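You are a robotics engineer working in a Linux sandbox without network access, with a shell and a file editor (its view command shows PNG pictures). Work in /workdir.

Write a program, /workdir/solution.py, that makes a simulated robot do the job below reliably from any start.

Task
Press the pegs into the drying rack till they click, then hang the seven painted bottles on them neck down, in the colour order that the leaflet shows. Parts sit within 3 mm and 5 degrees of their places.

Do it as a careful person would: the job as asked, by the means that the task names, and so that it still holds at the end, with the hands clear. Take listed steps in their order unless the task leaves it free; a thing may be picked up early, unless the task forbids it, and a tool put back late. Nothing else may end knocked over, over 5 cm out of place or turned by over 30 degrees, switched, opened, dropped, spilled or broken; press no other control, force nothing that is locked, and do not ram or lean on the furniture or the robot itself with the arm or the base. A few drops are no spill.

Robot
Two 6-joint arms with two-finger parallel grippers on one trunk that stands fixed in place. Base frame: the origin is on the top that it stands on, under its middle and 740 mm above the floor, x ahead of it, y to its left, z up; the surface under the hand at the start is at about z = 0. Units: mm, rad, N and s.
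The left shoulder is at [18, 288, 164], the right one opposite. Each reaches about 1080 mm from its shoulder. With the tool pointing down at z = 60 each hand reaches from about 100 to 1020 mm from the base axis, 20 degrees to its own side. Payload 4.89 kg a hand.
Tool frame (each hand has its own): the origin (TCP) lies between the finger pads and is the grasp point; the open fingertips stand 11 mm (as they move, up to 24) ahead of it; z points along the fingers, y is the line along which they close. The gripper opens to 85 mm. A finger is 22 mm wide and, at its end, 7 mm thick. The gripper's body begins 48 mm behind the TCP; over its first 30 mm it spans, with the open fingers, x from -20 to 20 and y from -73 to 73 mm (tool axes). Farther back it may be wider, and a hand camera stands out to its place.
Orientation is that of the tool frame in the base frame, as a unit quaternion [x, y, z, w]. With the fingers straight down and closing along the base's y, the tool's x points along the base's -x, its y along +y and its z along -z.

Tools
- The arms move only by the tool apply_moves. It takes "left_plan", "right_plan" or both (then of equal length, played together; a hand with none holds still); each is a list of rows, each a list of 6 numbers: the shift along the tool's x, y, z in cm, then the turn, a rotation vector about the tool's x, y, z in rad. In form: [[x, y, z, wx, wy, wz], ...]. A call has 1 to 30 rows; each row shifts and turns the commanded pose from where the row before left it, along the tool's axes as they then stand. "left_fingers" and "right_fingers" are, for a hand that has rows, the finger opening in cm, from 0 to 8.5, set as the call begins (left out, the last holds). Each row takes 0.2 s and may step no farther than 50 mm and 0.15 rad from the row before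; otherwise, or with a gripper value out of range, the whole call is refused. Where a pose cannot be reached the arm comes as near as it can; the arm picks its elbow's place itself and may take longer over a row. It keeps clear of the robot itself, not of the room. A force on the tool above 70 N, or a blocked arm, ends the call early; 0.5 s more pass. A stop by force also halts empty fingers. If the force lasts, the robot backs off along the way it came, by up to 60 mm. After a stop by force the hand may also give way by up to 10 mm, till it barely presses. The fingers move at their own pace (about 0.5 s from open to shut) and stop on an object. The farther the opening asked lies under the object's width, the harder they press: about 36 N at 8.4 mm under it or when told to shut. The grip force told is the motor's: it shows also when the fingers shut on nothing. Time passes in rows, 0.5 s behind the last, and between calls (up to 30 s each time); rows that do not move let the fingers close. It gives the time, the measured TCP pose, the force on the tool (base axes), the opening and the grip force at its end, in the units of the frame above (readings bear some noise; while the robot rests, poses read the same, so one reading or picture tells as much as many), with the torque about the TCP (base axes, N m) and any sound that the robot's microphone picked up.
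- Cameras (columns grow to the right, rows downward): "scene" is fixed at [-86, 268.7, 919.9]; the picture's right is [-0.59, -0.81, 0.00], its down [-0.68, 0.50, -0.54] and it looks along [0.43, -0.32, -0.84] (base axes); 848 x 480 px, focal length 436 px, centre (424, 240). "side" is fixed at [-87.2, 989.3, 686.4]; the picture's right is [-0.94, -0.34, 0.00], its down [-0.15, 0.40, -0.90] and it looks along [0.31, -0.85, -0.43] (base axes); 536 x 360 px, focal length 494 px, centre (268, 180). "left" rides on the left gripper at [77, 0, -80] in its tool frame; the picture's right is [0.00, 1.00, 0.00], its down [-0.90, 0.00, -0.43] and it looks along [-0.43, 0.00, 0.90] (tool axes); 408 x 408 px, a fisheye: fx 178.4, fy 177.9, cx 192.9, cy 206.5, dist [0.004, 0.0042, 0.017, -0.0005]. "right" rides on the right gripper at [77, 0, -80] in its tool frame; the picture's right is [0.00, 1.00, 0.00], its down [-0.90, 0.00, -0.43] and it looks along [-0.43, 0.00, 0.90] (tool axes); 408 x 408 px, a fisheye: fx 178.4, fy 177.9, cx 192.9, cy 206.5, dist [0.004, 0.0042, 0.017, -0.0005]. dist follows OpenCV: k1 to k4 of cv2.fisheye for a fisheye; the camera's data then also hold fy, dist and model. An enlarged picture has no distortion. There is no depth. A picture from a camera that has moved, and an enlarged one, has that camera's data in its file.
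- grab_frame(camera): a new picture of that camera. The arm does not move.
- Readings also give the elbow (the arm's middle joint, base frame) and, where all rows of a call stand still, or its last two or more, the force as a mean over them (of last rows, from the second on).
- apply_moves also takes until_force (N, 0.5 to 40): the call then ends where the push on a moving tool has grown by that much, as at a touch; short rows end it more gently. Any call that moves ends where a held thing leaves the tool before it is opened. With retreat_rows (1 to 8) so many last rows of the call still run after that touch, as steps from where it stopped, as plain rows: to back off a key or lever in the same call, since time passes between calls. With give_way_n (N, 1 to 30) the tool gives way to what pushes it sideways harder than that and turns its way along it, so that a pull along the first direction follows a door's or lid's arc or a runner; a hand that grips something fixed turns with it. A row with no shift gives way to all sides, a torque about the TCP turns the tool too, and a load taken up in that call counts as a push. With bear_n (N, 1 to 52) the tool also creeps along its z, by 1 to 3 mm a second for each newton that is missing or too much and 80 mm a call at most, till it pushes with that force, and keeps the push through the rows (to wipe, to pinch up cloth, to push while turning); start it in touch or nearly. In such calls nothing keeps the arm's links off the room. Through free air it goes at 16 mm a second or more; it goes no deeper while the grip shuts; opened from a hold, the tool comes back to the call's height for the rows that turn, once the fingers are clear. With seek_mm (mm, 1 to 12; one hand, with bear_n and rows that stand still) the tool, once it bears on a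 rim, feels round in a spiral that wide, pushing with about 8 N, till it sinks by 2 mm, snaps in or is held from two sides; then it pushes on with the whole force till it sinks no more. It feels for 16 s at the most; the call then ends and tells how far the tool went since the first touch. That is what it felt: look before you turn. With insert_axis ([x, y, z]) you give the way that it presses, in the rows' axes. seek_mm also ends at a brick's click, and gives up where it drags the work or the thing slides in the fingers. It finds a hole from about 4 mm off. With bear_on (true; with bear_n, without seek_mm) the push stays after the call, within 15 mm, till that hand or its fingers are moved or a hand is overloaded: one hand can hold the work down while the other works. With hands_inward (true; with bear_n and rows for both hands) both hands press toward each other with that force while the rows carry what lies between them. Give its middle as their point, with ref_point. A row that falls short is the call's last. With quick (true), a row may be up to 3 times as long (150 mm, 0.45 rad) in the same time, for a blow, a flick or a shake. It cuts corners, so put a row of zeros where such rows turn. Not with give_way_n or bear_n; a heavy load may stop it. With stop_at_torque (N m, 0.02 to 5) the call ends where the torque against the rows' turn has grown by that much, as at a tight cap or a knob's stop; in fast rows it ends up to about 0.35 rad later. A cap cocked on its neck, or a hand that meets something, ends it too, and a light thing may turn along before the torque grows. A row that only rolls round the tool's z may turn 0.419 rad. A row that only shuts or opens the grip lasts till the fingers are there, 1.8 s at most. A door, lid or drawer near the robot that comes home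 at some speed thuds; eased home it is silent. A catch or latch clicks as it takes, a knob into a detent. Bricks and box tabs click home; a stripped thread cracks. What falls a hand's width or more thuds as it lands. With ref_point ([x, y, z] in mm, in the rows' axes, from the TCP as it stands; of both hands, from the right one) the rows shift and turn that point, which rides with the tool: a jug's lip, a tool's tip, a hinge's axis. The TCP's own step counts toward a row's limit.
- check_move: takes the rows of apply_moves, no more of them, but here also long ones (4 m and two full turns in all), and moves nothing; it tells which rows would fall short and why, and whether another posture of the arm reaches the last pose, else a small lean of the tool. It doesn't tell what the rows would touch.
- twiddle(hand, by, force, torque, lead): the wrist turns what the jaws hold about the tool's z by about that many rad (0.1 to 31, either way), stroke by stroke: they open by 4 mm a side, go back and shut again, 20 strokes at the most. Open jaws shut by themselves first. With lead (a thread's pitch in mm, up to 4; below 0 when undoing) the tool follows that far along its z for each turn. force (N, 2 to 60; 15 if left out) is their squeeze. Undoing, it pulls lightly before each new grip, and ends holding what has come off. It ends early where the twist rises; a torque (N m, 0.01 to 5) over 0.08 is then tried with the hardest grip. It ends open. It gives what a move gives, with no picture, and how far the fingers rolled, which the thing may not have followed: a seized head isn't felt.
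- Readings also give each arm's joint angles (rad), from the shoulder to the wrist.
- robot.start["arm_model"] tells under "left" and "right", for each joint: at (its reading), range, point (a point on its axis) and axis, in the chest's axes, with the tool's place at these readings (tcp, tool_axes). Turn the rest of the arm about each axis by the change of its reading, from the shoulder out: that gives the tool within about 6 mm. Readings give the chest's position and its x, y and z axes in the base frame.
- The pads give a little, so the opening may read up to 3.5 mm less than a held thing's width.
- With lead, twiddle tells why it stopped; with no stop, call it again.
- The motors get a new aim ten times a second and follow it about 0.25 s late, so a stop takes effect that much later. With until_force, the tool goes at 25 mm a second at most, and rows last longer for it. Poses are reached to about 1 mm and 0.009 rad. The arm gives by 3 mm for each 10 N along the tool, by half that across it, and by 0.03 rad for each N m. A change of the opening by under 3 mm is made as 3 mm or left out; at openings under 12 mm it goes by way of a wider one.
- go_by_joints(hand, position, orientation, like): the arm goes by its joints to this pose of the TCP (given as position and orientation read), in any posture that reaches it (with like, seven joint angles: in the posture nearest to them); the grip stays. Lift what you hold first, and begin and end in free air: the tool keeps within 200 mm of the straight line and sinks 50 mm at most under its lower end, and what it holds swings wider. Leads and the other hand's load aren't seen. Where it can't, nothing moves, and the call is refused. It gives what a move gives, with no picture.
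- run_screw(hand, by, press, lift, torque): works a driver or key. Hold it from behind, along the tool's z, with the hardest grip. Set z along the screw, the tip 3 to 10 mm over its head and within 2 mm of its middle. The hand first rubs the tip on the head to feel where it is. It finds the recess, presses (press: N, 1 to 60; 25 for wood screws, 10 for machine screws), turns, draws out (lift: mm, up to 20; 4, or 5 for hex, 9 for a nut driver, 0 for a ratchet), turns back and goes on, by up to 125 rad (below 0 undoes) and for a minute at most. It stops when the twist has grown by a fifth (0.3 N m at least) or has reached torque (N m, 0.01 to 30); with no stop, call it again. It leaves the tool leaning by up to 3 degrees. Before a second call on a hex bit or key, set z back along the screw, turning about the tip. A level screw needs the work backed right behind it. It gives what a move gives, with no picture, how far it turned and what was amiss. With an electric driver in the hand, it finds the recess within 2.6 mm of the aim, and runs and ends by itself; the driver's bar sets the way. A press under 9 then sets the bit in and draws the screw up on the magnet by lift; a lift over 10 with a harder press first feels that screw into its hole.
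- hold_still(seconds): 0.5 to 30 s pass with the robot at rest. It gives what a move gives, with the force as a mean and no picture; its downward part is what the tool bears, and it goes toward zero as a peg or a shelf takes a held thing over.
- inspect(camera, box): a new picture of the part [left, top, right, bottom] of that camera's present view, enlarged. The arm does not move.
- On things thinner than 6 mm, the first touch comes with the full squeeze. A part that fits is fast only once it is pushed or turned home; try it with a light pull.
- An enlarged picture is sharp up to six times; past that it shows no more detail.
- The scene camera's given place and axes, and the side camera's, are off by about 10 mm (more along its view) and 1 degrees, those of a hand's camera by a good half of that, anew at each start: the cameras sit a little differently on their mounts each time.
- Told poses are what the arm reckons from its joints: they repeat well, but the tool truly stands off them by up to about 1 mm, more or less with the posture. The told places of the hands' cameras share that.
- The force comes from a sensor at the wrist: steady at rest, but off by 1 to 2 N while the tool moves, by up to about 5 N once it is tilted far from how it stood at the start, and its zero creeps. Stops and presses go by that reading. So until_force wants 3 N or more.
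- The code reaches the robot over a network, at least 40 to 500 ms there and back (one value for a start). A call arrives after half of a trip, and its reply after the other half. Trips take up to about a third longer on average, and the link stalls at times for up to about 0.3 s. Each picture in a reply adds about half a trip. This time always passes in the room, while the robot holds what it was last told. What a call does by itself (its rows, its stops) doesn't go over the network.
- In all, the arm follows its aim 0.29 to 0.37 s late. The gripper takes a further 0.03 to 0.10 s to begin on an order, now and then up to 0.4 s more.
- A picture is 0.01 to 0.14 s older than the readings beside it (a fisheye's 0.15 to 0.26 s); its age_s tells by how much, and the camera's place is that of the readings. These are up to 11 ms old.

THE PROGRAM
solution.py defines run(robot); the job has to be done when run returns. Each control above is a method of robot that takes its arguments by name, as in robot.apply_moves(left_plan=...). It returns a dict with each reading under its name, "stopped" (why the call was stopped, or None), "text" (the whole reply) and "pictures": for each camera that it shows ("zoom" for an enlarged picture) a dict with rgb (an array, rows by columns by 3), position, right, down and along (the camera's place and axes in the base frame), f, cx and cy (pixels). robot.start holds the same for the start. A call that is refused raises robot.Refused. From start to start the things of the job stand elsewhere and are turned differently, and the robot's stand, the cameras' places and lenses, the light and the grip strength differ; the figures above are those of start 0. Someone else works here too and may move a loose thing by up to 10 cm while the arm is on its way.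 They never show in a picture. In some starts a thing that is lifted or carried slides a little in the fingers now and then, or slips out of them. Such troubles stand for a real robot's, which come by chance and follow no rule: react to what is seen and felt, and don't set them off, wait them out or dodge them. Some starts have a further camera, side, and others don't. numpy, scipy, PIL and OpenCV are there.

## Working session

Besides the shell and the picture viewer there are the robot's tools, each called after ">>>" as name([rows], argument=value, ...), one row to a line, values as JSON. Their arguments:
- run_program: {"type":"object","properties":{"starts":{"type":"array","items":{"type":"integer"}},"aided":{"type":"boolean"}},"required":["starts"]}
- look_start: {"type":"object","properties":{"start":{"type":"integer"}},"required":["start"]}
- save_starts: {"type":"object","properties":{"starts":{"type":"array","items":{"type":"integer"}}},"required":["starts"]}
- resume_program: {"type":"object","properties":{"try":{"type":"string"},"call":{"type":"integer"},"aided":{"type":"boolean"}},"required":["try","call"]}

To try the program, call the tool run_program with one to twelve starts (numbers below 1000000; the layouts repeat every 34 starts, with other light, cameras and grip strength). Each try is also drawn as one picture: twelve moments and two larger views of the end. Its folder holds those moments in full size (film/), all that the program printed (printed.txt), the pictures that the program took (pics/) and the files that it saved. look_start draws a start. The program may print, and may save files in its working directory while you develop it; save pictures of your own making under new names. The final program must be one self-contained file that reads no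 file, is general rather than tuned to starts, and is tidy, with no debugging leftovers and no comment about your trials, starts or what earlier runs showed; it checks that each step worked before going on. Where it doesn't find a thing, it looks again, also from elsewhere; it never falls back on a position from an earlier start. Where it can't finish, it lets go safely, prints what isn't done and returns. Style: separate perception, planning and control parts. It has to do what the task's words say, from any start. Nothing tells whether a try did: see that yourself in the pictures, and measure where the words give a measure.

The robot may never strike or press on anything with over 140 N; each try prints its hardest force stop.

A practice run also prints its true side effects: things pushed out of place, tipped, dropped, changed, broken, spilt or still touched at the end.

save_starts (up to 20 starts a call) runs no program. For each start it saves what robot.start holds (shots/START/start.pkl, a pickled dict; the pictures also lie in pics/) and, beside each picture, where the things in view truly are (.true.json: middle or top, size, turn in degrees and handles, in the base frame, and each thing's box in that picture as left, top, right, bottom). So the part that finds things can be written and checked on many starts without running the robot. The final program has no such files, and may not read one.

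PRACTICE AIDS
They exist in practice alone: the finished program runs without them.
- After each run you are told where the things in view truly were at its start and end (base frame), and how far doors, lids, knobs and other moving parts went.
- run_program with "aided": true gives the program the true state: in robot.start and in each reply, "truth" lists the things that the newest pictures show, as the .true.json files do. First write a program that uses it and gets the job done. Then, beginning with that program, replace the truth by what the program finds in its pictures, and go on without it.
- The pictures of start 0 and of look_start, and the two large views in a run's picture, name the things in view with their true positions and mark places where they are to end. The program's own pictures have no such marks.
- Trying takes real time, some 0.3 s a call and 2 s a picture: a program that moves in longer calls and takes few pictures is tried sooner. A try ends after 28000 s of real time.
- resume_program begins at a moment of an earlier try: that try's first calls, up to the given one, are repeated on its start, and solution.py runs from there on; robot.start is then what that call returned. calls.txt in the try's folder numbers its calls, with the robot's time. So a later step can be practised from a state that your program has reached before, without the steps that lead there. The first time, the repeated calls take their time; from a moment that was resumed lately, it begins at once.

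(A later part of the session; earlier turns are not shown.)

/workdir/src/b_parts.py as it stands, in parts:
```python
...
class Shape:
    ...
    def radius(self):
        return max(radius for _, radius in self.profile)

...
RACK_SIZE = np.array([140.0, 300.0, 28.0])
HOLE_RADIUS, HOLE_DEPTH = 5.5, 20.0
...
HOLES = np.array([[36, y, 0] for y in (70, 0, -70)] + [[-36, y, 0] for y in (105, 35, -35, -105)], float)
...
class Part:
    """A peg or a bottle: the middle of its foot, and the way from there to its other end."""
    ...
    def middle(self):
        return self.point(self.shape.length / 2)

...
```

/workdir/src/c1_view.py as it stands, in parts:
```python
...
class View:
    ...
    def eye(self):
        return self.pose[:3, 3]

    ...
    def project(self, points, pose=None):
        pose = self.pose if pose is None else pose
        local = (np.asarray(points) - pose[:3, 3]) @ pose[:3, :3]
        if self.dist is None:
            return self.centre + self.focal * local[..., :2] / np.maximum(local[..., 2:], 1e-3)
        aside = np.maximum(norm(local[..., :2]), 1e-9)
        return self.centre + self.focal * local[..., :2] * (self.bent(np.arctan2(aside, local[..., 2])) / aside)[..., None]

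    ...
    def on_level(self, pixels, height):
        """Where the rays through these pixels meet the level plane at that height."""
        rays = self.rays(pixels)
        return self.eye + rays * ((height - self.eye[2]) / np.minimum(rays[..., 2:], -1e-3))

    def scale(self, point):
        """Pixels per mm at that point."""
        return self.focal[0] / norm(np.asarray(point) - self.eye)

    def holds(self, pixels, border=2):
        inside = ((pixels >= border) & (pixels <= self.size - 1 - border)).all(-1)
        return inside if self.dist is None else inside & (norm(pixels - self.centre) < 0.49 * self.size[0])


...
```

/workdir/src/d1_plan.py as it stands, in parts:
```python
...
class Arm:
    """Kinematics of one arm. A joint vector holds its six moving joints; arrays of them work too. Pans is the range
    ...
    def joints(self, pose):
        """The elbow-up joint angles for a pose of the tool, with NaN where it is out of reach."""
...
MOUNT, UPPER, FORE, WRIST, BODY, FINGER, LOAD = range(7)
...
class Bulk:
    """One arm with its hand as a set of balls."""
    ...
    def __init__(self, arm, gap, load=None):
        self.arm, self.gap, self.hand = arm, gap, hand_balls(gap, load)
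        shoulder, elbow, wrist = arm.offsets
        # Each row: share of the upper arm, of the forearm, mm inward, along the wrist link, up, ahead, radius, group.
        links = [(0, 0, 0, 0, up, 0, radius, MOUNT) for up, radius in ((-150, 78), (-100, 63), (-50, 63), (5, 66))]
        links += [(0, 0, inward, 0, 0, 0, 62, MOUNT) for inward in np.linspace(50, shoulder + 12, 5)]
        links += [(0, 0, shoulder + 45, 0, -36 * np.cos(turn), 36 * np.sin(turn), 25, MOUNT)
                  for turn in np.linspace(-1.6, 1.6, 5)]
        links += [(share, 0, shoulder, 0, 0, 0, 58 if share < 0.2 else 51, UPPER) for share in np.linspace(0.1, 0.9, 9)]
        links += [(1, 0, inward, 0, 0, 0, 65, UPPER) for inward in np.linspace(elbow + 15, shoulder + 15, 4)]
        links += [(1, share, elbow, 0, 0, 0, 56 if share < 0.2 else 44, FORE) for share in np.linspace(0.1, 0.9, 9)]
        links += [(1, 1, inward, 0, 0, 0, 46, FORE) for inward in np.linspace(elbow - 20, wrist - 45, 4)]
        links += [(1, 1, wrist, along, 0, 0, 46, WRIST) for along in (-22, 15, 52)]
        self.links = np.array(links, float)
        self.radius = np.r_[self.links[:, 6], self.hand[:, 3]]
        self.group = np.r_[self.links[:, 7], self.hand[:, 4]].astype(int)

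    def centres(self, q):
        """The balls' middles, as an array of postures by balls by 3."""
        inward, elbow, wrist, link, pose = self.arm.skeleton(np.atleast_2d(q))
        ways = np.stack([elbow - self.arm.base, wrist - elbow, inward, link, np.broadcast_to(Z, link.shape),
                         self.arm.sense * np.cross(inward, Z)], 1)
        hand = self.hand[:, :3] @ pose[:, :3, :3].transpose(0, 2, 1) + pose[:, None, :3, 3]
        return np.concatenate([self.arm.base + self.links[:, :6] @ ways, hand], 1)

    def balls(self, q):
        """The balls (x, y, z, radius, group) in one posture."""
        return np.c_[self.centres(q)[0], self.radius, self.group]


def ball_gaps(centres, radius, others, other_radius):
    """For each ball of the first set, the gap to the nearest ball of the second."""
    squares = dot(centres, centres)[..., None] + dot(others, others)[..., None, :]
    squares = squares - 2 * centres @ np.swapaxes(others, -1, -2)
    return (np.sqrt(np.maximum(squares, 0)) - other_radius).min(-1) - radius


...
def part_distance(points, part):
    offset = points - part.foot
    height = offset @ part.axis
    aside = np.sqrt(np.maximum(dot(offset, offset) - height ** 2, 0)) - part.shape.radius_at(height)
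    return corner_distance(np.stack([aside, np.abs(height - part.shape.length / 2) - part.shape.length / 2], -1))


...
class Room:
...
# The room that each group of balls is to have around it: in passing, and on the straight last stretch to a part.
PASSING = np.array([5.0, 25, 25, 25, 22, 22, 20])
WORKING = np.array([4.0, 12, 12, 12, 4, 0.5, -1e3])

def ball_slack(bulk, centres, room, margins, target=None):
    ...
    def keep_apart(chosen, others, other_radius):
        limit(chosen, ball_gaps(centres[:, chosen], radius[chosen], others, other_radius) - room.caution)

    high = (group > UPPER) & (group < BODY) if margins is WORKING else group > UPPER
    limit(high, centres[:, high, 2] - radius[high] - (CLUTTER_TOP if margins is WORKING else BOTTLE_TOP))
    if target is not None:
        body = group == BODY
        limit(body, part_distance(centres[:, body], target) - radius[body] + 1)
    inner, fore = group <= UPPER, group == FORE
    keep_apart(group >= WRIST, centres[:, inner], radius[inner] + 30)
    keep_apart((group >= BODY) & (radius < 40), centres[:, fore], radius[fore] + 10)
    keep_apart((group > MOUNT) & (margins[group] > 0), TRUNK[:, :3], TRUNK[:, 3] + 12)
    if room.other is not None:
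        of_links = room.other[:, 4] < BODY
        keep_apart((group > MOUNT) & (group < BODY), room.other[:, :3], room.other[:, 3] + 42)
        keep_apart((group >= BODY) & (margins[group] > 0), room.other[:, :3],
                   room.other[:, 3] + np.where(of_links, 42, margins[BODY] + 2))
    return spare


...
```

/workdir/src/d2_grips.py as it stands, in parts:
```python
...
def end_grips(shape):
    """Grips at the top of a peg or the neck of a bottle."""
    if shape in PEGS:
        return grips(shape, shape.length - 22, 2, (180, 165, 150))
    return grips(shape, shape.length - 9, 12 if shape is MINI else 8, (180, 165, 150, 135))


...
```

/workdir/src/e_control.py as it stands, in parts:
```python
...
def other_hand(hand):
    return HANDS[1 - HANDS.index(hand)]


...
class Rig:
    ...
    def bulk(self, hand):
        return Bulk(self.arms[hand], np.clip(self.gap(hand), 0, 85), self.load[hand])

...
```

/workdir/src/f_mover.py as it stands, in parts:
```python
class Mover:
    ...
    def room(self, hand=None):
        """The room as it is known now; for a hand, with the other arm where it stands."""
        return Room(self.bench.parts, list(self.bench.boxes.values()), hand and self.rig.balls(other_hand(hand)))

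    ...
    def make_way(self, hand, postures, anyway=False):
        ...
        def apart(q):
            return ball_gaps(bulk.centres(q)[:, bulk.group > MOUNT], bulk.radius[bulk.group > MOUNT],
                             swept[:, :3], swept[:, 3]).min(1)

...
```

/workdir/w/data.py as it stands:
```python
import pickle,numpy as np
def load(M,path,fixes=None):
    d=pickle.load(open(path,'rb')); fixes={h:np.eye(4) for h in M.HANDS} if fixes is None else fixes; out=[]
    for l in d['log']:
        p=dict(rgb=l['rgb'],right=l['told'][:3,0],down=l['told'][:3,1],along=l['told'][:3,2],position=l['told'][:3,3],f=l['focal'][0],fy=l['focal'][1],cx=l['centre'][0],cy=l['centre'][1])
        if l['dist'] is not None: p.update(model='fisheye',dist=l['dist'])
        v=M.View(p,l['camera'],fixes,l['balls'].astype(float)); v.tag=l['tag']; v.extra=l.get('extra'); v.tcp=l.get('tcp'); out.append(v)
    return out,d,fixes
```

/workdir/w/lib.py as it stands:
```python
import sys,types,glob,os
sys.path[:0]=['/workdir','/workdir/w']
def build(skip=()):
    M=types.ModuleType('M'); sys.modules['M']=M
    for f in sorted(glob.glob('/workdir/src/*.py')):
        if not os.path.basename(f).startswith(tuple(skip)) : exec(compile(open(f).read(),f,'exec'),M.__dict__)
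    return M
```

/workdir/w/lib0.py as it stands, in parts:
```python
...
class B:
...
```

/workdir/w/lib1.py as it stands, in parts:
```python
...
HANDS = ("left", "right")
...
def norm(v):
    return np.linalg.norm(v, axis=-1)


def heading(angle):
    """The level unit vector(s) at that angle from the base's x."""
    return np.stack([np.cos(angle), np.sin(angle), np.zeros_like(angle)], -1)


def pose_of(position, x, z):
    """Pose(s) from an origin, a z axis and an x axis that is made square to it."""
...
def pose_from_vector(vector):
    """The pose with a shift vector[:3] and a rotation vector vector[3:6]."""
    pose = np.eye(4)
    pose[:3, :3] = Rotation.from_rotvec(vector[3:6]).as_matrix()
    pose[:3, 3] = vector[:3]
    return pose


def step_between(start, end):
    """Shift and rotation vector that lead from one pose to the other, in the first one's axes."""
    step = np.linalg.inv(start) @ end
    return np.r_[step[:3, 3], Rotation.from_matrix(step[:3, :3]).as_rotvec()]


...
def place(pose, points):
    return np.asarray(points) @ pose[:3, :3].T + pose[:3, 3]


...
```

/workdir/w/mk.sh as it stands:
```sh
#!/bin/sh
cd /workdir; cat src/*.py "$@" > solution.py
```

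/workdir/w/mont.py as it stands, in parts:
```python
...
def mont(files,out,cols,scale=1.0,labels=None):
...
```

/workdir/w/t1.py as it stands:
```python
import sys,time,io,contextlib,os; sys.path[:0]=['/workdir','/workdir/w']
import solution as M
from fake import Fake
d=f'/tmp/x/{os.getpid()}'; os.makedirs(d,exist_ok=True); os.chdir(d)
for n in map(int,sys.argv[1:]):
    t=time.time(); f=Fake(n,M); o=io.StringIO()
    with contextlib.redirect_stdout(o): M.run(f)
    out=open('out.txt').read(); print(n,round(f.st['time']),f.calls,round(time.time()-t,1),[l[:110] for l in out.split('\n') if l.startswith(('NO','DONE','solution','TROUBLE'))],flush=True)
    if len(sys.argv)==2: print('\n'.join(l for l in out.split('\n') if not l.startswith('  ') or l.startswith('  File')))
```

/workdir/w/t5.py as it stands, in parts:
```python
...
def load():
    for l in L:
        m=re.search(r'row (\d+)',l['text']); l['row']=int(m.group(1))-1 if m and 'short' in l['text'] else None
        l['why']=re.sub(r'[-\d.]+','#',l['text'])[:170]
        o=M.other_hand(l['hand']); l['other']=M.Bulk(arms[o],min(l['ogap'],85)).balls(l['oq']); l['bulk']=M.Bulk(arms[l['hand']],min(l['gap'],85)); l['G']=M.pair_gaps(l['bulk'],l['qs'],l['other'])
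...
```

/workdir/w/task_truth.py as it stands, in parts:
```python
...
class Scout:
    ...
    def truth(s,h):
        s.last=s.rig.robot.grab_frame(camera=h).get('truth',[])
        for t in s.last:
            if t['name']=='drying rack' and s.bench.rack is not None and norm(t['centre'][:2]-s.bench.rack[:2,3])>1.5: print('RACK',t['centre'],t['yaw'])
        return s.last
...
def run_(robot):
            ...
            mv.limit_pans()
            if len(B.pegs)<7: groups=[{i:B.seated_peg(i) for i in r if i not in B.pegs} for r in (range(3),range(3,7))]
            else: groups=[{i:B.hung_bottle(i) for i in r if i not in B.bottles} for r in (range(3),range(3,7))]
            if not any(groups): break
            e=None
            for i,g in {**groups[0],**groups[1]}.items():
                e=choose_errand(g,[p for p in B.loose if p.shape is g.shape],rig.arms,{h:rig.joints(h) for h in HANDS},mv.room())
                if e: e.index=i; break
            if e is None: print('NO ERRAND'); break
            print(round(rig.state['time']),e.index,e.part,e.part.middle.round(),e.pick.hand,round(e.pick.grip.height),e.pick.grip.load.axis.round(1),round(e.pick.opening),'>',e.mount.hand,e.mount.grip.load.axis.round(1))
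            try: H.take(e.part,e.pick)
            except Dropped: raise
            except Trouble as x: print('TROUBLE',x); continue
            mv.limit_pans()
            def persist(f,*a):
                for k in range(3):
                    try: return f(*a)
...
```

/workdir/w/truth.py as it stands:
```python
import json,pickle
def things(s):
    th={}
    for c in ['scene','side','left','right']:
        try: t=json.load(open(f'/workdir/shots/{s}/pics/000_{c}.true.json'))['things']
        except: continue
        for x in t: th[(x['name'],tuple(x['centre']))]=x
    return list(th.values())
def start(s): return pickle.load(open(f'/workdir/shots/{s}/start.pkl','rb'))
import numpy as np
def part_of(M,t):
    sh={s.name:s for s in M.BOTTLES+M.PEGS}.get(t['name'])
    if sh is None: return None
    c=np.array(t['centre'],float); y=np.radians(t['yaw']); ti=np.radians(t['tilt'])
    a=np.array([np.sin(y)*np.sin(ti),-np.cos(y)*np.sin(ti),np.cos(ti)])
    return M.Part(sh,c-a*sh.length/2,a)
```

View /workdir/w/a.png

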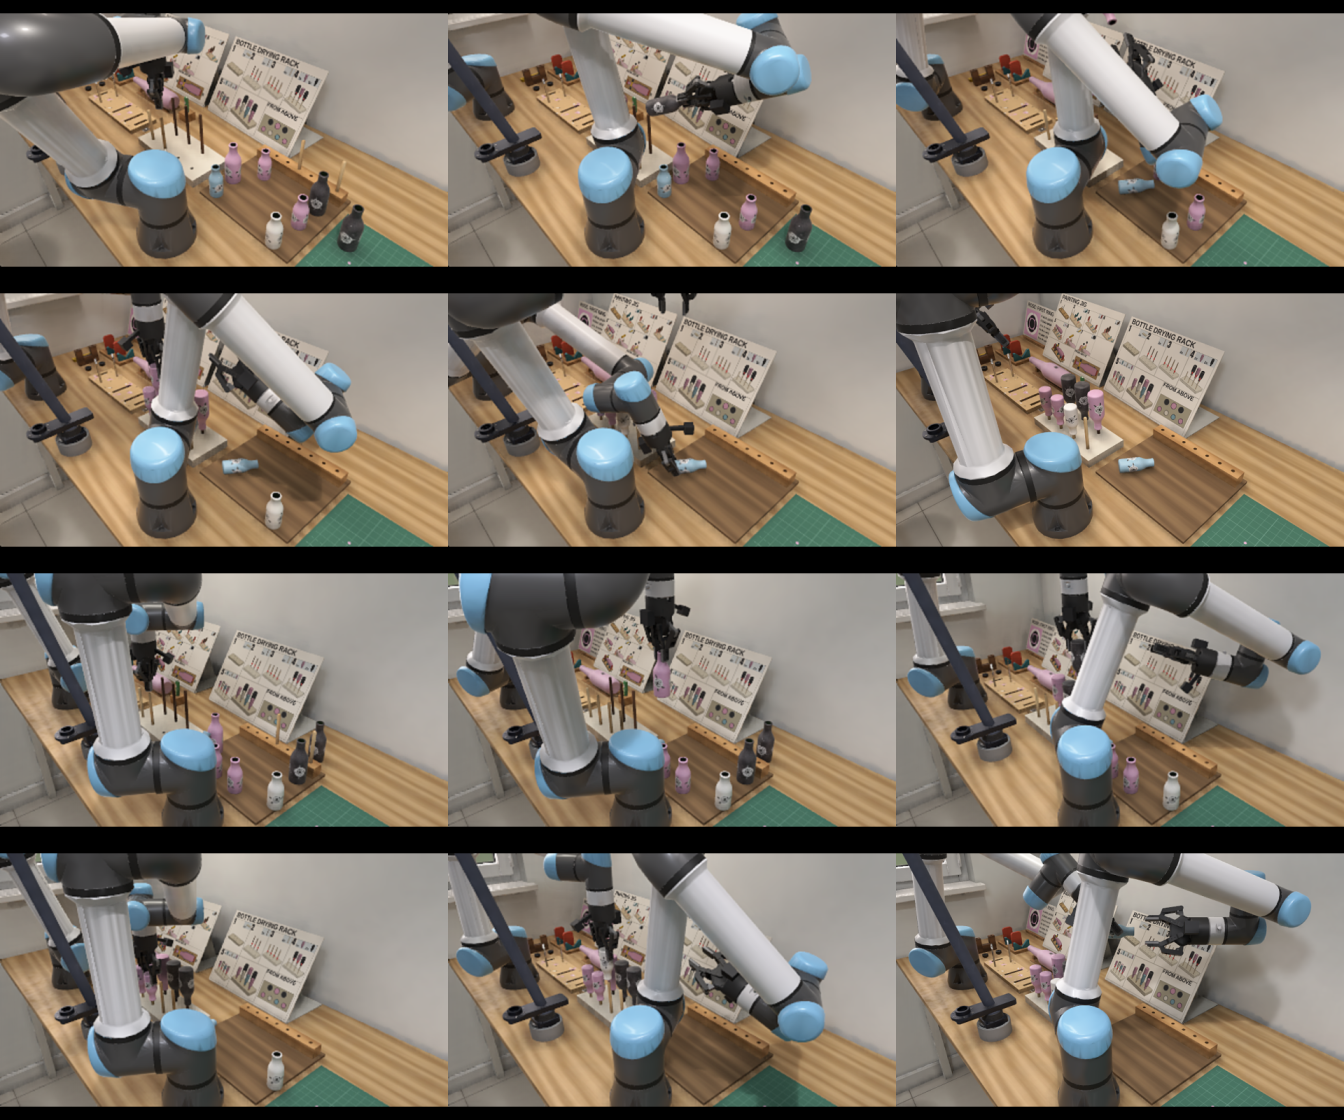

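```bash
cd /workdir/w; cat > t4.py <<'E'
from lib import *
import pickle,sys,numpy as np,truth,cv2,mont
np.set_printoptions(suppress=True,precision=2,linewidth=200)
M=build(); ims=[]
for s,c,T in ((48,(239,-407,9),(386,445,511)),(64,(170,-267,9),(75,113,152,195))):
    d=pickle.load(open(f'/workdir/runs/011_start{s}/log.pkl','rb')); st=truth.start(s%34)
    arms={h:M.Arm(st['arm_model'][h],np.array(st['chest position'])) for h in M.HANDS}
    p=M.Part(M.MINI,np.array(c,float),M.Z)
    for l in d['log']:
        if l['tag']=='confirm' and min(abs(l['time']-t) for t in T)<3:
            b=l['balls'].astype(float); g=M.part_distance(b[:,:3],p)-b[:,3]; i=g.argmin()
            print(s,round(l['time']),l['camera'],arms[l['camera']].joints(l['tcp']),'nearest ball',i,b[i],g[i].round(1),[(t['centre'],t['tilt']) for t in l['truth'] if t['name']=='mini bottle' and np.hypot(t['centre'][0]-c[0],t['centre'][1]-c[1])<50])
print(st['arm_model']['right'])
E
python3 t4.py; ls ../runs/011_start64/pics | head -5; ls ../runs/011_start64/pics | wc -l
```

```text
48 384 right [-0.92 -0.23  2.12  1.88  1.57  1.17] nearest ball 99 [ 179.5 -329.5  164.1   62. ] 40.6 [([239.0, -407.0, 59.0], 0)]
48 445 right [-1.14 -0.1   2.03  1.93  1.57  1.22] nearest ball 99 [ 196.18 -357.37  164.1    62.  ] 15.4 [([243.0, -410.0, 61.0], 6)]
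48 511 right [-0.46 -0.7   2.36  1.66  1.57  1.37] nearest ball 91 [  59.9 -420.    14.1   78. ] 81.6 []
64 75 right [-0.01 -0.32  2.13  1.81  1.57  0.76] nearest ball 99 [  62.3  -269.92  164.1    62.  ] 49.2 [([170.0, -267.0, 59.0], 0)]
64 113 right [-0.39 -0.39  2.17  1.78  1.57  0.93] nearest ball 103 [ 152.72 -260.09  139.02   25.  ] 5.9 [([179.0, -269.0, 61.0], 10)]
64 152 right [-0.25 -0.3   2.15  1.84  1.84  1.58] nearest ball 103 [ 130.37 -249.05  139.02   25.  ] 19.1 [([170.0, -269.0, 59.0], 0)]
64 195 right [ 0.1  -0.25  2.16  1.91  1.57 -0.95] nearest ball 99 [  44.48 -270.69  164.1    62.  ] 65.0 [([210.0, -256.0, 57.0], 45)]
{'at': [2.28359, -1.45176, 0.0, 1.8422, 0.38938, 1.56957, 2.28167], 'range': [[-2.96706, 2.96706], [-1.65806, 1.95477], [0.0, 0.0], [0.03491, 2.86234], [-1.15192, 4.76475], [-2.96706, 2.96706], [-3.05433, 3.05433]], 'point': [[60.0, -420.0, 0.0], [-44.4, -510.2, 0.0], [-44.4, -510.2, 0.0], [330.7, -743.8, 50.5], [233.1, -631.0, 413.0], [137.0, -714.0, 413.0], [71.6, -638.5, 312.9]], 'axis': [[0.0, 0.0, 1.0], [-0.7565, -0.654, 0.0], [0.0, 0.0, 0.0], [-0.7565, -0.654, 0.0], [0.7565, 0.654, 0.0], [0.654, -0.7565, 0.001], [-0.0003, -0.0016, -1.0]], 'slides': [False, False, False, False, False, False, False], 'tcp': [71.5, -638.7, 170.9], 'tool_axes': [[-1.0, -0.0019, 0.0003], [-0.0019, 1.0, -0.0016], [-0.0003, -0.0016, -1.0]]}
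000_left.json
000_left.png
000_right.json
000_right.png
000_scene.json
370
```

```bash
cd /workdir && python3 - <<'E'
def sub(f,a,b):
    s=open(f).read(); assert s.count(a)==1,(f,a,s.count(a)); open(f,'w').write(s.replace(a,b))
f='src/d1_plan.py'
sub(f,'''        links += [(0, 0, shoulder + 45, 0, -36 * np.cos(turn), 36 * np.sin(turn), 25, MOUNT)
                  for turn in np.linspace(-1.6, 1.6, 5)]
''','''        links += [(0, 0, inward, 0, -28, ahead, 44, MOUNT) for inward in shoulder + np.array([-70, -30, 5, 35])
                  for ahead in (-32, 32)]
''')
E
cat > w/t8.py <<'E'
from lib import *
import pickle,re,numpy as np,truth
np.set_printoptions(suppress=True,precision=0,linewidth=200)
M=build(); 
for s,qs,c in ((14,[(-1.14,-0.1,2.03,1.93,1.57,1.22)],(239,-407,9)),(30,[(-0.39,-0.39,2.17,1.78,1.57,.93),(-0.25,-0.3,2.15,1.84,1.84,1.58)],(170,-267,9))):
    st=truth.start(s); a=M.Arm(st['arm_model']['right'],np.array(st['chest position']))
    for q in qs:
        b=M.Bulk(a,30).balls(np.array(q)); print((M.part_distance(b[:,:3],M.Part(M.MINI,np.array(c,float),M.Z))-b[:,3]).min())
out=[]
for n in (12,1):
    s=truth.start(n); arms={h:M.Arm(s['arm_model'][h],np.array(s['chest position'])) for h in M.HANDS}
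    for l in pickle.load(open(f'/workdir/runs/010_start{n}/map.pkl','rb')):
        m=re.search(r'row (\d+)',l['text'])
        if not(m and 'short' in l['text']): continue
        b=M.Bulk(arms[l['hand']],min(l['gap'],85)).balls(l['qs'][int(m.group(1))-1]); o=M.Bulk(arms[M.other_hand(l['hand'])],min(l['ogap'],85)).balls(l['oq']); g=b[:,4]
        G=lambda x,y: M.ball_gaps(x[:,:3],x[:,3],y[:,:3],y[:,3]).min()
        out.append((int('other arm' in l['text']),G(b[g>=3],b[g==0]),G(b[g>=3],b[g==1]),G(b[g>=4],b[g==2]),G(b[g>0],M.TRUNK),G(b[g>0],o[o[:,4]==0]),G(b[g>0],o[(o[:,4]>0)&(o[:,4]<4)]),G(b[(g>0)&(g<4)],o[o[:,4]>=4]),G(b[g>=4],o[o[:,4]>=4])))
out=np.array(out)
for kind,cols in ((0,[1,2,3,4]),(1,[5,6,7,8])):
    S=out[out[:,0]==kind][:,cols]; k=S.argmin(1)
    for j,c in enumerate(cols): print(c,(k==j).sum(),np.sort(S[k==j,j])[-12:])
E
cd w; python3 t8.py; for n in 0 1 2 12 14 21 30; do python3 -c "
import truth; s=truth.start($n); print($n,[s['arm_model'][h]['point'][0] for h in ('left','right')])"; done
```

```text
-10.309766549637999
-16.546037181299287
-6.632132360174815
1 51 [16. 17. 17. 17. 17. 18. 18. 18. 19. 19. 19. 19.]
2 40 [17. 17. 18. 18. 18. 18. 19. 19. 19. 19. 19. 20.]
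3 71 [-1. -0.  5.  5.  7. 18. 19. 19. 20. 20. 21. 21.]
4 125 [-6. -5. -4. -3. -3. -2. -1.  2.  3.  3.  8. 10.]
5 6 [-12.   1.   3.   6.  21.  22.]
6 39 [19. 20. 22. 23. 24. 24. 25. 26. 27. 34. 34. 39.]
7 83 [-1.  5.  8.  8.  9. 11. 13. 14. 18. 21. 25. 25.]
8 75 [-3. -3. -2. -1. -1. -1. -0.  0.  1.  1.  2.  5.]
0 [[60.0, 420.0, 0.0], [60.0, -420.0, 0.0]]
1 [[60.0, 420.0, 0.0], [60.0, -420.0, 0.0]]
2 [[60.0, 420.0, 0.0], [60.0, -420.0, 0.0]]
12 [[60.0, 420.0, 0.0], [60.0, -420.0, 0.0]]
14 [[60.0, 420.0, 0.0], [60.0, -420.0, 0.0]]
21 [[60.0, 420.0, 0.0], [60.0, -420.0, 0.0]]
30 [[60.0, 420.0, 0.0], [60.0, -420.0, 0.0]]
```

```bash
cd /workdir && sed -i 's/radius\[inner\] + 30)/radius[inner] + 26)/; s/PASSING = np.array(\[5.0,/PASSING = np.array([3.0,/; s/WORKING = np.array(\[4.0,/WORKING = np.array([2.0,/' src/d1_plan.py && w/mk.sh w/task_truth.py && cd /tmp/x && (timeout 570 python3 /workdir/w/t1.py $(seq 0 2 33) > a.txt 2>&1 &  timeout 570 python3 /workdir/w/t1.py $(seq 1 2 33) > b.txt 2>&1; wait); cat a.txt b.txt | cut -c1-250
```

```text
0 743 284 30.6 ['DONE 7 7 735.2999999999995']
2 731 278 21.8 ['DONE 7 7 720.7999999999996']
4 722 276 19.4 ['DONE 7 7 711.1999999999992']
6 714 276 26.5 ['DONE 7 7 703.6999999999994']
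8 761 288 53.6 ['DONE 7 7 750.1999999999992']
10 713 277 25.5 ['DONE 7 7 703.8999999999993']
12 727 278 31.0 ['DONE 7 7 712.1999999999997']
14 608 232 16.7 ['NO ERRAND', 'DONE 7 5 601.5']
16 714 279 26.3 ['DONE 7 7 704.0999999999993']
18 740 280 28.8 ['DONE 7 7 730.7999999999995']
20 738 282 34.0 ['DONE 7 7 728.3999999999993']
22 708 274 26.3 ['DONE 7 7 698.6999999999996']
24 656 256 16.9 ['NO ERRAND', 'DONE 7 6 645.1999999999997']
26 705 271 25.8 ['DONE 7 7 697.7999999999995']
28 728 279 31.3 ['DONE 7 7 721.5999999999995']
30 311 118 6.6 ['NO ERRAND', 'DONE 6 0 302.90000000000015']
32 740 285 39.7 ['DONE 7 7 729.2999999999993', 'solution.Trouble: no camera gets a sight of the place']
1 736 282 35.6 ['DONE 7 7 714.9999999999995', 'solution.Trouble: no camera gets a sight of the place']
3 745 280 23.1 ['DONE 7 7 728.2999999999995']
5 726 277 18.4 ['DONE 7 7 714.4999999999995']
7 718 279 27.8 ['DONE 7 7 708.4999999999995']
9 729 279 28.3 ['DONE 7 7 719.8999999999992']
11 720 280 30.9 ['DONE 7 7 710.7999999999994']
13 718 275 28.7 ['DONE 7 7 710.7999999999996']
15 715 272 27.6 ['DONE 7 7 706.0999999999998']
17 737 283 50.4 ['DONE 7 7 725.4999999999991']
19 747 282 27.7 ['DONE 7 7 726.3999999999991']
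21 540 213 18.0 ['NO ERRAND', 'DONE 7 4 528.9000000000002']
23 660 257 16.4 ['NO ERRAND', 'DONE 7 6 649.0999999999997']
25 740 277 26.6 ['DONE 7 7 729.6999999999989']
27 735 283 30.9 ['DONE 7 7 715.8999999999991']
29 711 278 28.2 ['DONE 7 7 700.9999999999994']
31 710 269 23.3 ['DONE 7 7 698.6999999999992']
33 707 271 20.0 ['DONE 7 7 697.6999999999996']
```

```bash
cd /workdir && python3 - <<'E'
s=open('w/task_truth.py').read()
s=s.replace("if e is None: print('NO ERRAND'); break","if e is None: print('NO ERRAND',[(p.shape.name,p.middle.round().tolist(),p.lying) for p in B.loose],[np.round(a.pans,2) for a in rig.arms.values()],B.rack[:2,3],[list(g) for g in groups]); pickle.dump((B,rig.arms,{h:rig.joints(h) for h in HANDS}),open('/tmp/x/stuck%d.pkl'%getattr(robot,'n',0),'wb')) if hasattr(robot,'n') else 0; break")
open('w/task_truth.py','w').write(s)
s=open('w/fake.py').read().replace("s.M=M;","s.M=M; s.n=n;"); open('w/fake.py','w').write(s)
s=open('w/t1.py').read().replace("l[:110]","l[:400]"); open('w/t1.py','w').write(s)
E
w/mk.sh w/task_truth.py; cd /tmp/x && (timeout 570 python3 /workdir/w/t1.py 14 24 30 > a.txt 2>&1 &  timeout 570 python3 /workdir/w/t1.py 21 23 > b.txt 2>&1; wait); cat a.txt b.txt
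```

```text
14 608 232 19.7 ["NO ERRAND [('mini bottle', [226.0, -628.0, 59.0], np.False_), ('cordial bottle', [360.0, -750.0, 65.0], np.False_)] [array([-2.97,  2.97]), array([-0.69,  2.97])] [ 280. -185.] [[2], [6]]", 'DONE 7 5 601.5']
24 656 256 17.5 ["NO ERRAND [('mini bottle', [222.0, -674.0, 59.0], np.False_)] [array([-2.97,  2.97]), array([-0.69,  2.97])] [ 280. -185.] [[], [6]]", 'DONE 7 6 645.1999999999997']
30 311 118 7.0 ["NO ERRAND [('mini bottle', [200.0, -416.0, 59.0], np.False_), ('mini bottle', [237.0, -525.0, 59.0], np.False_), ('mini bottle', [170.0, -267.0, 59.0], np.False_), ('mini bottle', [200.0, -334.0, 59.0], np.False_), ('cordial bottle', [358.0, -498.0, 74.0], np.False_), ('cordial bottle', [273.0, -244.0, 74.0], np.False_), ('cordial bottle', [485.0, -467.0, 65.0], np.False_), ('short peg', [410.0, -", 'DONE 6 0 302.90000000000015']
21 540 213 20.3 ["NO ERRAND [('mini bottle', [147.0, -675.0, 20.0], np.True_), ('cordial bottle', [430.0, -782.0, 24.0], np.True_), ('cordial bottle', [489.0, -785.0, 24.0], np.True_)] [array([-2.97,  2.97]), array([-0.69,  2.97])] [ 280. -185.] [[1, 2], [6]]", 'DONE 7 4 528.9000000000002']
23 660 257 17.5 ["NO ERRAND [('mini bottle', [233.0, -680.0, 59.0], np.False_)] [array([-2.97,  2.97]), array([-0.69,  2.97])] [ 280. -185.] [[], [6]]", 'DONE 7 6 649.0999999999997']
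```

```bash
cd /workdir && python3 - <<'E'
def sub(f,a,b):
    s=open(f).read(); assert s.count(a)==1,(f,a,s.count(a)); open(f,'w').write(s.replace(a,b))
f='src/d1_plan.py'
sub(f,"np.array([-70, -30, 5, 35])","np.array([-70, -35, -5, 25])")
sub(f,'''    if room.other is not None:
''','''    keep_apart(group >= WRIST, centres[0, :Bulk.FOOT] * [1, -1, 1], radius[:Bulk.FOOT] + 42)
    if room.other is not None:
''')
sub('src/d2_grips.py',"2, (180, 165, 150))","2, (180, 165, 150, 135))")
sub('src/f_mover.py','''ball_gaps(bulk.centres(q)[:, bulk.group > MOUNT], bulk.radius[bulk.group > MOUNT],
                             swept[:, :3], swept[:, 3]).min(1)''','''ball_gaps(bulk.centres(q)[:, Bulk.FOOT:], bulk.radius[Bulk.FOOT:], swept[:, :3], swept[:, 3]).min(1)''')
E
w/mk.sh w/task_truth.py; (cd w; python3 t8.py | head -3); cd /tmp/x && (timeout 270 python3 /workdir/w/t1.py 14 24 30 3 > a.txt 2>&1 &  timeout 270 python3 /workdir/w/t1.py 21 23 33 0 > b.txt 2>&1; wait); cat a.txt b.txt
```

```text
-10.273640747689214
-14.264842099518944
-5.259048974199089
14 726 273 19.0 ['DONE 7 7 710.3999999999995']
24 719 275 19.7 ['DONE 7 7 708.4999999999994']
30 752 279 24.0 ['DONE 7 7 742.6999999999991']
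3 746 279 27.3 ['DONE 7 7 729.3999999999992']
21 716 275 20.9 ['DONE 7 7 699.7999999999994']
23 727 278 19.2 ['DONE 7 7 714.7999999999995']
33 700 269 18.9 ['DONE 7 7 689.2999999999996']
0 745 284 34.5 ['DONE 7 7 737.2999999999994']
```

```bash
cd /workdir/w; cat cal0.py cal1.py; ls -la ../runs/011_start40/log.pkl
```

```text
import sys,pickle; sys.path.insert(0,'w')
from lib0 import *; from cam import *; from mont import *
L=pickle.load(open('runs/006_start12/log.pkl','rb'))
def campose(c):
    C=np.eye(4); C[:3,:]=np.array([c['right'],c['down'],c['along'],c['position']]).T; return C
def withpose(c,C):
    c=dict(c); c['right'],c['down'],c['along'],c['position']=C[:3,:].T; return c
H=np.array([[244,315+y,28] for y in(-105,-35,35,105)]+[[316,315+y,28] for y in (-70,0,70)],float)
obs=[]
for l in L:
    if l['tag']!='cal': continue
    c=l['pic']; g=cv2.cvtColor(c['rgb'],cv2.COLOR_RGB2GRAY).astype(np.float32)
    bg=cv2.morphologyEx(g,cv2.MORPH_CLOSE,np.ones((41,41)))
    d=1-g/bg; lab,n=ndimage.label(d>0.3)
    cm=np.array(ndimage.center_of_mass(d>0.3,lab,range(1,n+1)))[:,::-1]; ar=ndimage.sum(d>0.3,lab,range(1,n+1))
    for i,p in enumerate(proj(c,H)):
        k=np.argmin(norm(cm-p)); dist=norm(H[i]-c['position'])
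        if norm(cm[k]-p)<15*c['f']/dist and 12<p.min() and p.max()<396 and 0.4<ar[k]/(95*(c['f']/dist)**2)<2.5: obs.append((c,i,cm[k],ar[k]))
    print(np.round(step_between(tcp(l['state'],'left'),campose(c)),3),c['f'])
def res(p,off):
    D=pose_from_vector(p[:6]); Hh=H+np.c_[p[6:20].reshape(7,2),np.full(7,p[20])]
    return np.concatenate([(proj(withpose(c,campose(c)@D),Hh[i])[0]-u-off)*norm(H[i]-c['position'])/c['f'] for c,i,u,a in obs])
for off in (0,0.5):
    r=optimize.least_squares(res,np.zeros(21),args=(off,),loss='soft_l1',f_scale=0.3)
    print(len(obs),np.round(r.x[:6],4),np.std(r.fun),np.abs(r.fun).max()); print(np.round(H[:,:2]+r.x[6:20].reshape(7,2),2).tolist(),28+r.x[20])
D=pose_from_vector(r.x[:6])
def grid(im,s,step=10):
    im=im.copy(); o=im.copy()
    for i in range(0,im.shape[1],step*s): cv2.line(o,(i,0),(i,im.shape[0]),(0,255,0) if i%(50*s) else (0,0,255),1)
    for i in range(0,im.shape[0],step*s): cv2.line(o,(0,i),(im.shape[1],i),(0,255,0) if i%(50*s) else (0,0,255),1)
    return cv2.addWeighted(im,0.7,o,0.3,0)
S=[l for l in L if l['tag']=='side']; ims=[]
for l,P in zip(S,([386,105,9],[219,88,9])):
    c=withpose(l['pic'],campose(l['pic'])@D); v=unit((np.array(P)-c['position'])*[1,1,0]); u=np.cross(Z,v)
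    ims.append(grid(plane(c,P-u*50+Z*150,u/6,-Z/6,600,960),6))
mont(ims,'w/a.png',2)
ims=[]
for l in L:
    if l['tag'] in('grip 0 50',) or l['tag'].startswith('grip 1.5'):
        c=l['pic']; c=dict(c,rgb=(255*(c['rgb']/255.)**0.6).astype(np.uint8)); T=tcp(l['state'],'left')
        u=T[:3,0] if 'grip 0' in l['tag'] else T[:3,1]
        ims.append(grid(plane(c,T[:3,3]-u*100+T[:3,2]*50,u/2,-T[:3,2]/2,400,500),2))
mont(ims,'w/b.png',5,0.98)
exec(open('w/cal0.py').read().split('def res')[0].replace("print(np.round(step","(np.round(step"))
cal=[l for l in L if l['tag']=='cal']
M0=np.linalg.inv(tcp(L[-1]['state'],'left'))@campose(L[-1]['pic'])
tc={id(l['pic']):tcp(l['state'],'left') for l in cal}
def res(p,mode,usef):
    D=pose_from_vector(p[:6]); Hh=H+np.c_[p[6:20].reshape(7,2),np.full(7,p[20])]
    out=[]
    for c,i,u,a in obs:
        C=campose(c) if mode==0 else tc[id(c)]@M0
        cc=withpose(c,C@D); cc['f']=c['f']*(1+usef*p[21])
        out.append((proj(cc,Hh[i])[0]-u)*norm(H[i]-c['position'])/c['f'])
    return np.concatenate(out)
for mode in (0,1):
  for usef in (0,1):
    r=optimize.least_squares(res,np.zeros(22),args=(mode,usef),loss='soft_l1',f_scale=0.3)
    print(mode,usef,np.round(r.x[:6],4),round(r.x[21],4),np.std(r.fun),np.abs(r.fun).max()); print(np.round(H[:,:2]+r.x[6:20].reshape(7,2),1).tolist(),28+r.x[20])
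    if usef==0:
        e=r.fun.reshape(-1,2); ids=np.array([id(o[0]) for o in obs])
        for l in cal: print('   ',np.round(e[ids==id(l['pic'])].mean(0),2),np.round(e[ids==id(l['pic'])].std(0),2),l['pic']['age_s'],l['state']['left_position'])
for l in L:
    if l['cam']=='left': print(l['tag'],np.round(step_between(tcp(l['state'],'left')@M0,campose(l['pic'])),3))
-rw-r--r-- 1 agent agent 55426412 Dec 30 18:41 ../runs/011_start40/log.pkl
```

```bash
cd /workdir && cat > src/c2_rack.py <<'E'


# ======================================================================================
# Perception: the rack's holes, and the hand cameras' mounts
# ======================================================================================

def hole_spots(view):
    """Pixel middles of the dark round spots that would have a hole's size on the rack's top."""
    grey = cv2.GaussianBlur(view.rgb.astype(np.float32).mean(2), (0, 0), 0.7)
    width = int(np.clip(4.5 * HOLE_RADIUS * view.scale(view.on_level(view.centre, RACK_SIZE[2])), 7, 90)) | 1
    ground = cv2.morphologyEx(grey, cv2.MORPH_CLOSE, np.ones((width, width)))
    labels, _ = ndimage.label(ndimage.binary_fill_holes(grey < 0.68 * ground))
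    spots = []
    for label, box in enumerate(ndimage.find_objects(labels), 1):
        pixels = np.argwhere(labels[box] == label)[:, ::-1] + [box[1].start, box[0].start]
        if len(pixels) > 10 and view.holds(pixels).all():
            points = view.on_level(pixels, RACK_SIZE[2])[:, :2]
            low, high = 2 * np.sqrt(np.abs(np.linalg.eigvalsh(np.cov(points.T)))) / HOLE_RADIUS
            if low > 0.7 and high < min(1.35, 1.35 * low):
                spots.append(view.project(np.r_[points.mean(0), RACK_SIZE[2]]))
    return np.reshape(spots, (-1, 2))


def match_pattern(points, pattern, scales, tolerance):
    """Lay a pattern on as many of the points as can be; all are complex numbers. Returns how many of its points are
    met, its origin and its turn."""
    best = (0, 0.0, 0j, 0.0)
    one, two = np.nonzero(~np.eye(len(points), dtype=bool))
    for a, b in itertools.combinations(pattern, 2):
        factor = (points[two] - points[one]) / (b - a)
        keep = (np.abs(factor) > scales[0]) & (np.abs(factor) < scales[1])
        factor, origin = factor[keep], (points[one] - factor * a)[keep]
        if keep.any():
            misses = np.abs((origin[:, None] + factor[:, None] * pattern)[..., None] - points).min(-1)
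            count, spread = (misses < tolerance).sum(1), np.minimum(misses, tolerance).sum(1)
            k = np.lexsort((spread, -count))[0]
            best = max(best, (count[k], -spread[k], origin[k], np.angle(factor[k])), key=lambda match: match[:2])
    return best[0], best[2], best[3]


def find_rack(views):
    """The rough pose of the empty rack's top, or None."""
    points = np.concatenate([view.on_level(hole_spots(view), RACK_SIZE[2]) for view in views])
    count, origin, turn = match_pattern(points[:, :2] @ [1, 1j], HOLES[:, :2] @ [1, 1j], (0.93, 1.07), 5.0)
    return pose_of([origin.real, origin.imag, RACK_SIZE[2]], heading(turn), Z) if count == len(HOLES) else None


def match_holes(view, spots, rack, tolerance):
    """The holes that have a spot within so many mm of them: their numbers, and the spots."""
    misses = norm(place(rack, HOLES)[:, None] - view.on_level(spots, rack[2, 3]))
    found = np.flatnonzero((misses < tolerance).any(1))
    return found, spots[misses[found].argmin(1)] if len(found) else spots[:0]


def calibrate(views, rack, fixes):
    """Fit the rack's pose and the cameras' mounts to the holes in these views. The fixes are set; returns the rack's
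    pose and, by camera, how many views agree with the fit."""
    spots, start = [hole_spots(view) for view in views], rack
    spread = np.r_[50, 50, 0.7, 0.3, np.tile([5, 5, 10, 0.01, 0.01, 0.01], len(HANDS))]

    def unpack(vector):
        fixes.update(zip(HANDS, map(pose_from_vector, vector[4:].reshape(-1, 6))))
        return start @ pose_from_vector(np.r_[vector[:3], 0, 0, vector[3]])

    def misses(vector):
        holes = place(unpack(vector), HOLES)
        return [(view.project(holes[found]) - pixels) / view.scale(holes[found])[:, None]
                for view, (found, pixels) in zip(views, matches)]

    vector = np.zeros(len(spread))
    for tolerance in (22, 6, 3):
        matches = [match_holes(view, seen, unpack(vector), tolerance) for view, seen in zip(views, spots)]
        vector = optimize.least_squares(lambda v: np.r_[np.concatenate(misses(v)).ravel(), 0.5 * v / spread], vector,
                                        loss="soft_l1", f_scale=0.5, x_scale=spread).x
    agreeing = [view.camera for view, miss in zip(views, misses(vector)) if (norm(miss) < 1.2).sum() >= 4]
    return unpack(vector), {hand: agreeing.count(hand) for hand in HANDS}
E
cat > w/ds.py <<'E'
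from lib import *
import data,numpy as np,cv2,mont,time,pickle,os,truth
np.set_printoptions(suppress=True,precision=2,linewidth=220)
RUNS=[f'011_start{s}' for s in (40,42,47,51,55,64,67,37,34,48,36,61)]+[f'009_start{s}' for s in (12,8,6,0,14,22)]
def true_rack(M,th):
    P=np.array([t['centre'] for t in th if 'peg' in t['name']])
    return M.pose_of([280 if P[:,0].mean()>430 else 230,round((P[:,1].max()-126+340-15)/50)*50+15,28.],M.X,M.Z)
def get(M,run,cal=True):
    V,d,fx=data.load(M,f'/workdir/runs/{run}/log.pkl')
    for v,l in zip(V,d['log']): v.l=l
    if cal:
        f=f'/workdir/runs/{run}/fix.pkl'
        if os.path.exists(f): fx.update(pickle.load(open(f,'rb')))
    return V,d,fx
E
cat > w/p1.py <<'E'
from ds import *
M=build()
for run in RUNS:
    V,d,fx=get(M,run,False); t=time.time(); T=true_rack(M,d['truth'])
    tiles=[v for v in V if v.tag=='tile']; r=M.find_rack(tiles)
    if r is None: print(run,'no rack'); continue
    near=[v for v in tiles if v.holds(v.project(r[:3,3]))]
    R,ok=M.calibrate([v for v in V if v.tag=='cal']+near,r,fx)
    pickle.dump(dict(fx),open(f'/workdir/runs/{run}/fix.pkl','wb'))
    print(run,M.step_between(T,r)[[0,1,5]],(M.step_between(T,R)*[1,1,1,1,1,1e3])[[0,1,2,5]],list(ok.values()),len(near),[(M.step_between(np.eye(4),fx[h])*[1,1,1,1e3,1e3,1e3]).round(1) for h in M.HANDS],round(time.time()-t,1))
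E
cd w && python3 p1.py | sed 's/array//g'
```

```text
011_start40 [-6.5   6.66  0.  ] [-0.57 -0.21  1.57 -1.33] [6, 4] 3 [([-8.3,  5.8,  4.9, -0.8,  9.3, 11.1]), ([-3.4,  3.8, -1.7, 10.4, 10.9,  5.3])] 0.5
011_start42 [-3.36  8.88 -0.01] [ 0.21  0.88  0.03 -0.43] [6, 3] 3 [([-2.5,  4.9,  9.6,  1.7,  0.2, -9.6]), ([ 8.9,  3.6, 11.6,  8.9, -4.7,  1.3])] 0.4
011_start47 [ 2.95 -1.74 -0.  ] [-0.4  -0.64  0.98 -1.78] [5, 4] 3 [([-3.3, -2.8, -3.5,  0.3,  6. ,  1.9]), ([-3.1, -5.1,  6.8,  1.7,  2.7, -2.6])] 0.4
011_start51 [ 0.75 -3.01  0.  ] [-0.33 -0.2   0.89 -0.31] [4, 4] 4 [([-1. , -6.3,  5.9, -1.9,  6.7,  6. ]), ([ 1. ,  4.5, -1.1,  2.5,  3.3, -1.9])] 0.5
011_start55 [ 3.26  6.74 -0.  ] [-0.14  0.63  0.76  0.81] [5, 6] 5 [([-1.9, -2.7, -1.7,  5.4, -1.5, -3.8]), ([-1.9,  0.2,  4.6, -7.8, -5.3,  6. ])] 0.5
011_start64 [-0.4   6.42 -0.  ] [0.42 0.09 1.06 2.34] [6, 4] 4 [([-4.7, -3.7,  3.9, -1.3,  1.5, -5.6]), ([-3.7, -1.1,  7.2, -1.4,  7.8,  1.2])] 0.5
011_start67 [-1.98  1.63 -0.01] [ 0.13  0.94  1.19 -0.07] [6, 5] 4 [([ 0.3,  1.2,  1.5, -1.6,  1.1, -7.1]), ([-3.9, -3.6,  2.3,  2.2,  6.2, -2.1])] 0.5
011_start37 [-10.62   9.84   0.01] [ 0.25  0.63  2.23 -0.42] [7, 2] 3 [([-11.1,   1.3,   2.2,  -4.1,  -2.8,   9.1]), ([ -5.4,  -6.4, -17.9,  -1.7,  17.2,   6.6])] 0.5
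011_start34 [-6.6   0.41  0.01] [0.62 0.29 1.01 2.87] [6, 2] 3 [([  0.9,   1.5,  -2.2, -13.2,  -3.8,   2.8]), ([ 1.6,  5. , -4.4,  2.2, -0.8,  3.9])] 0.5
011_start48 [4.39 0.45 0.01] [-0.7  -0.3  -0.26 -1.36] [3, 6] 5 [([-0.4, -2.2, 11.8,  0.2, -9.3, -2. ]), ([-4.3, -4.3,  7.7, -4. , -5. , 12.4])] 0.5
011_start36 [1.45 2.58 0.  ] [-0.35  0.31  1.38  2.44] [5, 4] 2 [([-4.4,  5.4, -9.7,  8.8, -4. , -1.1]), ([  6.9,  -1.9,  -3.8,   6.3,  11. , -12.9])] 0.4
011_start61 [ 8.43  1.34 -0.  ] [ 0.74  0.05  0.81 -2.69] [7, 3] 3 [([-2.4, -0.1, -5.1, 10.2, -3.2,  2.1]), ([ 1.1,  4.6,  2.6, 11.6, -2.7,  4.1])] 0.4
009_start12 [-2.61 -0.77  0.  ] [-1.21  1.79 -0.72  3.3 ] [6, 4] 3 [([  5.7,   0.2, -10.2,  -5.7,  -3.2,   0.7]), ([ 2.9,  1. , 11.2, -9.1, 24.9, -1.7])] 0.4
009_start8 [-2.15 -8.59  0.  ] [ 0.27 -0.8   1.13 -1.3 ] [6, 4] 4 [([ 0.7, -3.8, 17.1,  1. ,  3. ,  3.3]), ([ 5.9, -0.1,  6.6, -2.8, -5.9,  6.2])] 0.4
009_start6 [ 1.57 -0.46 -0.  ] [-0.4   0.54  0.96  3.77] [7, 3] 3 [([ 5.1,  1. , -9.7,  5.6, -3.6, -4.9]), ([ -0.9,  -2.9,  12.2, -11.3,  -4.8,  -5.6])] 0.4
009_start0 [ 2.96 -6.39  0.01] [0.51 0.42 0.33 0.57] [6, 4] 2 [([ 4.9, -0.3,  0.6, -0.2,  3.3,  8. ]), ([ 3.9, -0.6,  5.9, -2.4, -0.7,  6.6])] 0.3
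009_start14 [ 7.01  9.41 -0.  ] [-0.14  0.91  2.3  -3.23] [5, 4] 4 [([ -2.3,  -6.4, -11.5,  -3.5,  -4.6,  -1.4]), ([ 0.9, 11.3, -1.3,  2.5, 10.4,  3.5])] 0.4
009_start22 [-5.23 -4.37  0.01] [ 0.3  -0.14  1.12  0.53] [6, 4] 4 [([ 0.2,  3.4, -4.1, -7.1, -2.2,  8.5]), ([ 0.3,  2.2,  2. , -7.3, -7.4,  0.4])] 0.4
```

```bash
cd /workdir/w; cat > p2.py <<'E'
from ds import *
M=build(); ims=[]
for run in ('011_start37','011_start34','011_start61'):
    V,d,fx=get(M,run); T=true_rack(M,d['truth'])
    for v in [v for v in V if v.tag=='cal']:
        sp=M.hole_spots(v); f,px=M.match_holes(v,sp,T,6); im=v.rgb[...,::-1].copy()
        for p in sp: cv2.circle(im,tuple(p.round().astype(int)),12,(0,255,0),1)
        for p in v.project(M.place(T,M.HOLES)): cv2.circle(im,tuple(p.round().astype(int)),1,(0,0,255),-1)
        e=(v.on_level(px,28)-M.place(T,M.HOLES)[f])[:,:2]
        print(run,v.camera,v.eye.round(),len(f),e.mean(0) if len(f) else '',e.std(0) if len(f) else '')
        ims.append(im)
mont.mont(ims,'a.png',8,0.56)
E
python3 p2.py
```

```text
011_start37 left [282. 190. 279.] 7 [0.35 2.97] [0.41 0.66]
011_start37 left [403. 408. 342.] 7 [-1.23  1.32] [0.33 0.53]
011_start37 left [427. 268. 294.] 7 [-1.7   2.88] [0.56 1.25]
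011_start37 left [116. 263. 282.] 7 [1.68 1.73] [0.38 1.04]
011_start37 right [274. 178. 294.] 7 [1.4  1.66] [0.32 1.46]
011_start37 right [275. 425. 305.] 7 [0.36 0.37] [0.26 0.39]
011_start37 right [ 43. 415. 294.] 3 [2.16 0.55] [0.3  0.46]
011_start37 right [128. 244. 302.] 7 [0.91 0.98] [0.32 0.63]
011_start34 left [324. 122. 344.] 7 [0.62 0.61] [0.25 0.4 ]
011_start34 left [451. 215. 290.] 7 [0.59 1.03] [0.34 0.46]
011_start34 left [230.  -5. 290.] 7 [1.47 0.71] [0.21 0.33]
011_start34 left [ 75.  60. 290.] 7 [1.23 0.77] [0.29 0.36]
011_start34 right [231.  -4. 296.] 7 [-0.46  2.07] [0.19 0.16]
011_start34 right [231. 211. 293.] 7 [0.44 0.22] [0.23 0.41]
011_start34 right [450. 212. 293.] 7 [-1.49 -0.54] [0.37 0.39]
011_start34 right [390.  59. 291.] 7 [-0.17  0.71] [0.28 0.26]
011_start61 left [373. 168. 346.] 7 [ 0.07 -0.06] [0.22 0.3 ]
011_start61 left [501. 265. 294.] 7 [ 0.2  -0.64] [0.26 0.2 ]
011_start61 left [280.  42. 291.] 7 [ 0.16 -0.13] [0.21 0.48]
011_start61 left [121. 107. 292.] 7 [1.66 0.07] [0.43 0.47]
011_start61 right [283.  51. 289.] 7 [1.14 1.44] [0.18 0.24]
011_start61 right [284. 261. 287.] 7 [0.57 0.35] [0.22 0.33]
011_start61 right [496. 262. 289.] 7 [-0.51  1.26] [0.21 0.32]
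011_start61 right [438. 112. 284.] 7 [0.65 0.78] [0.22 0.24]
```

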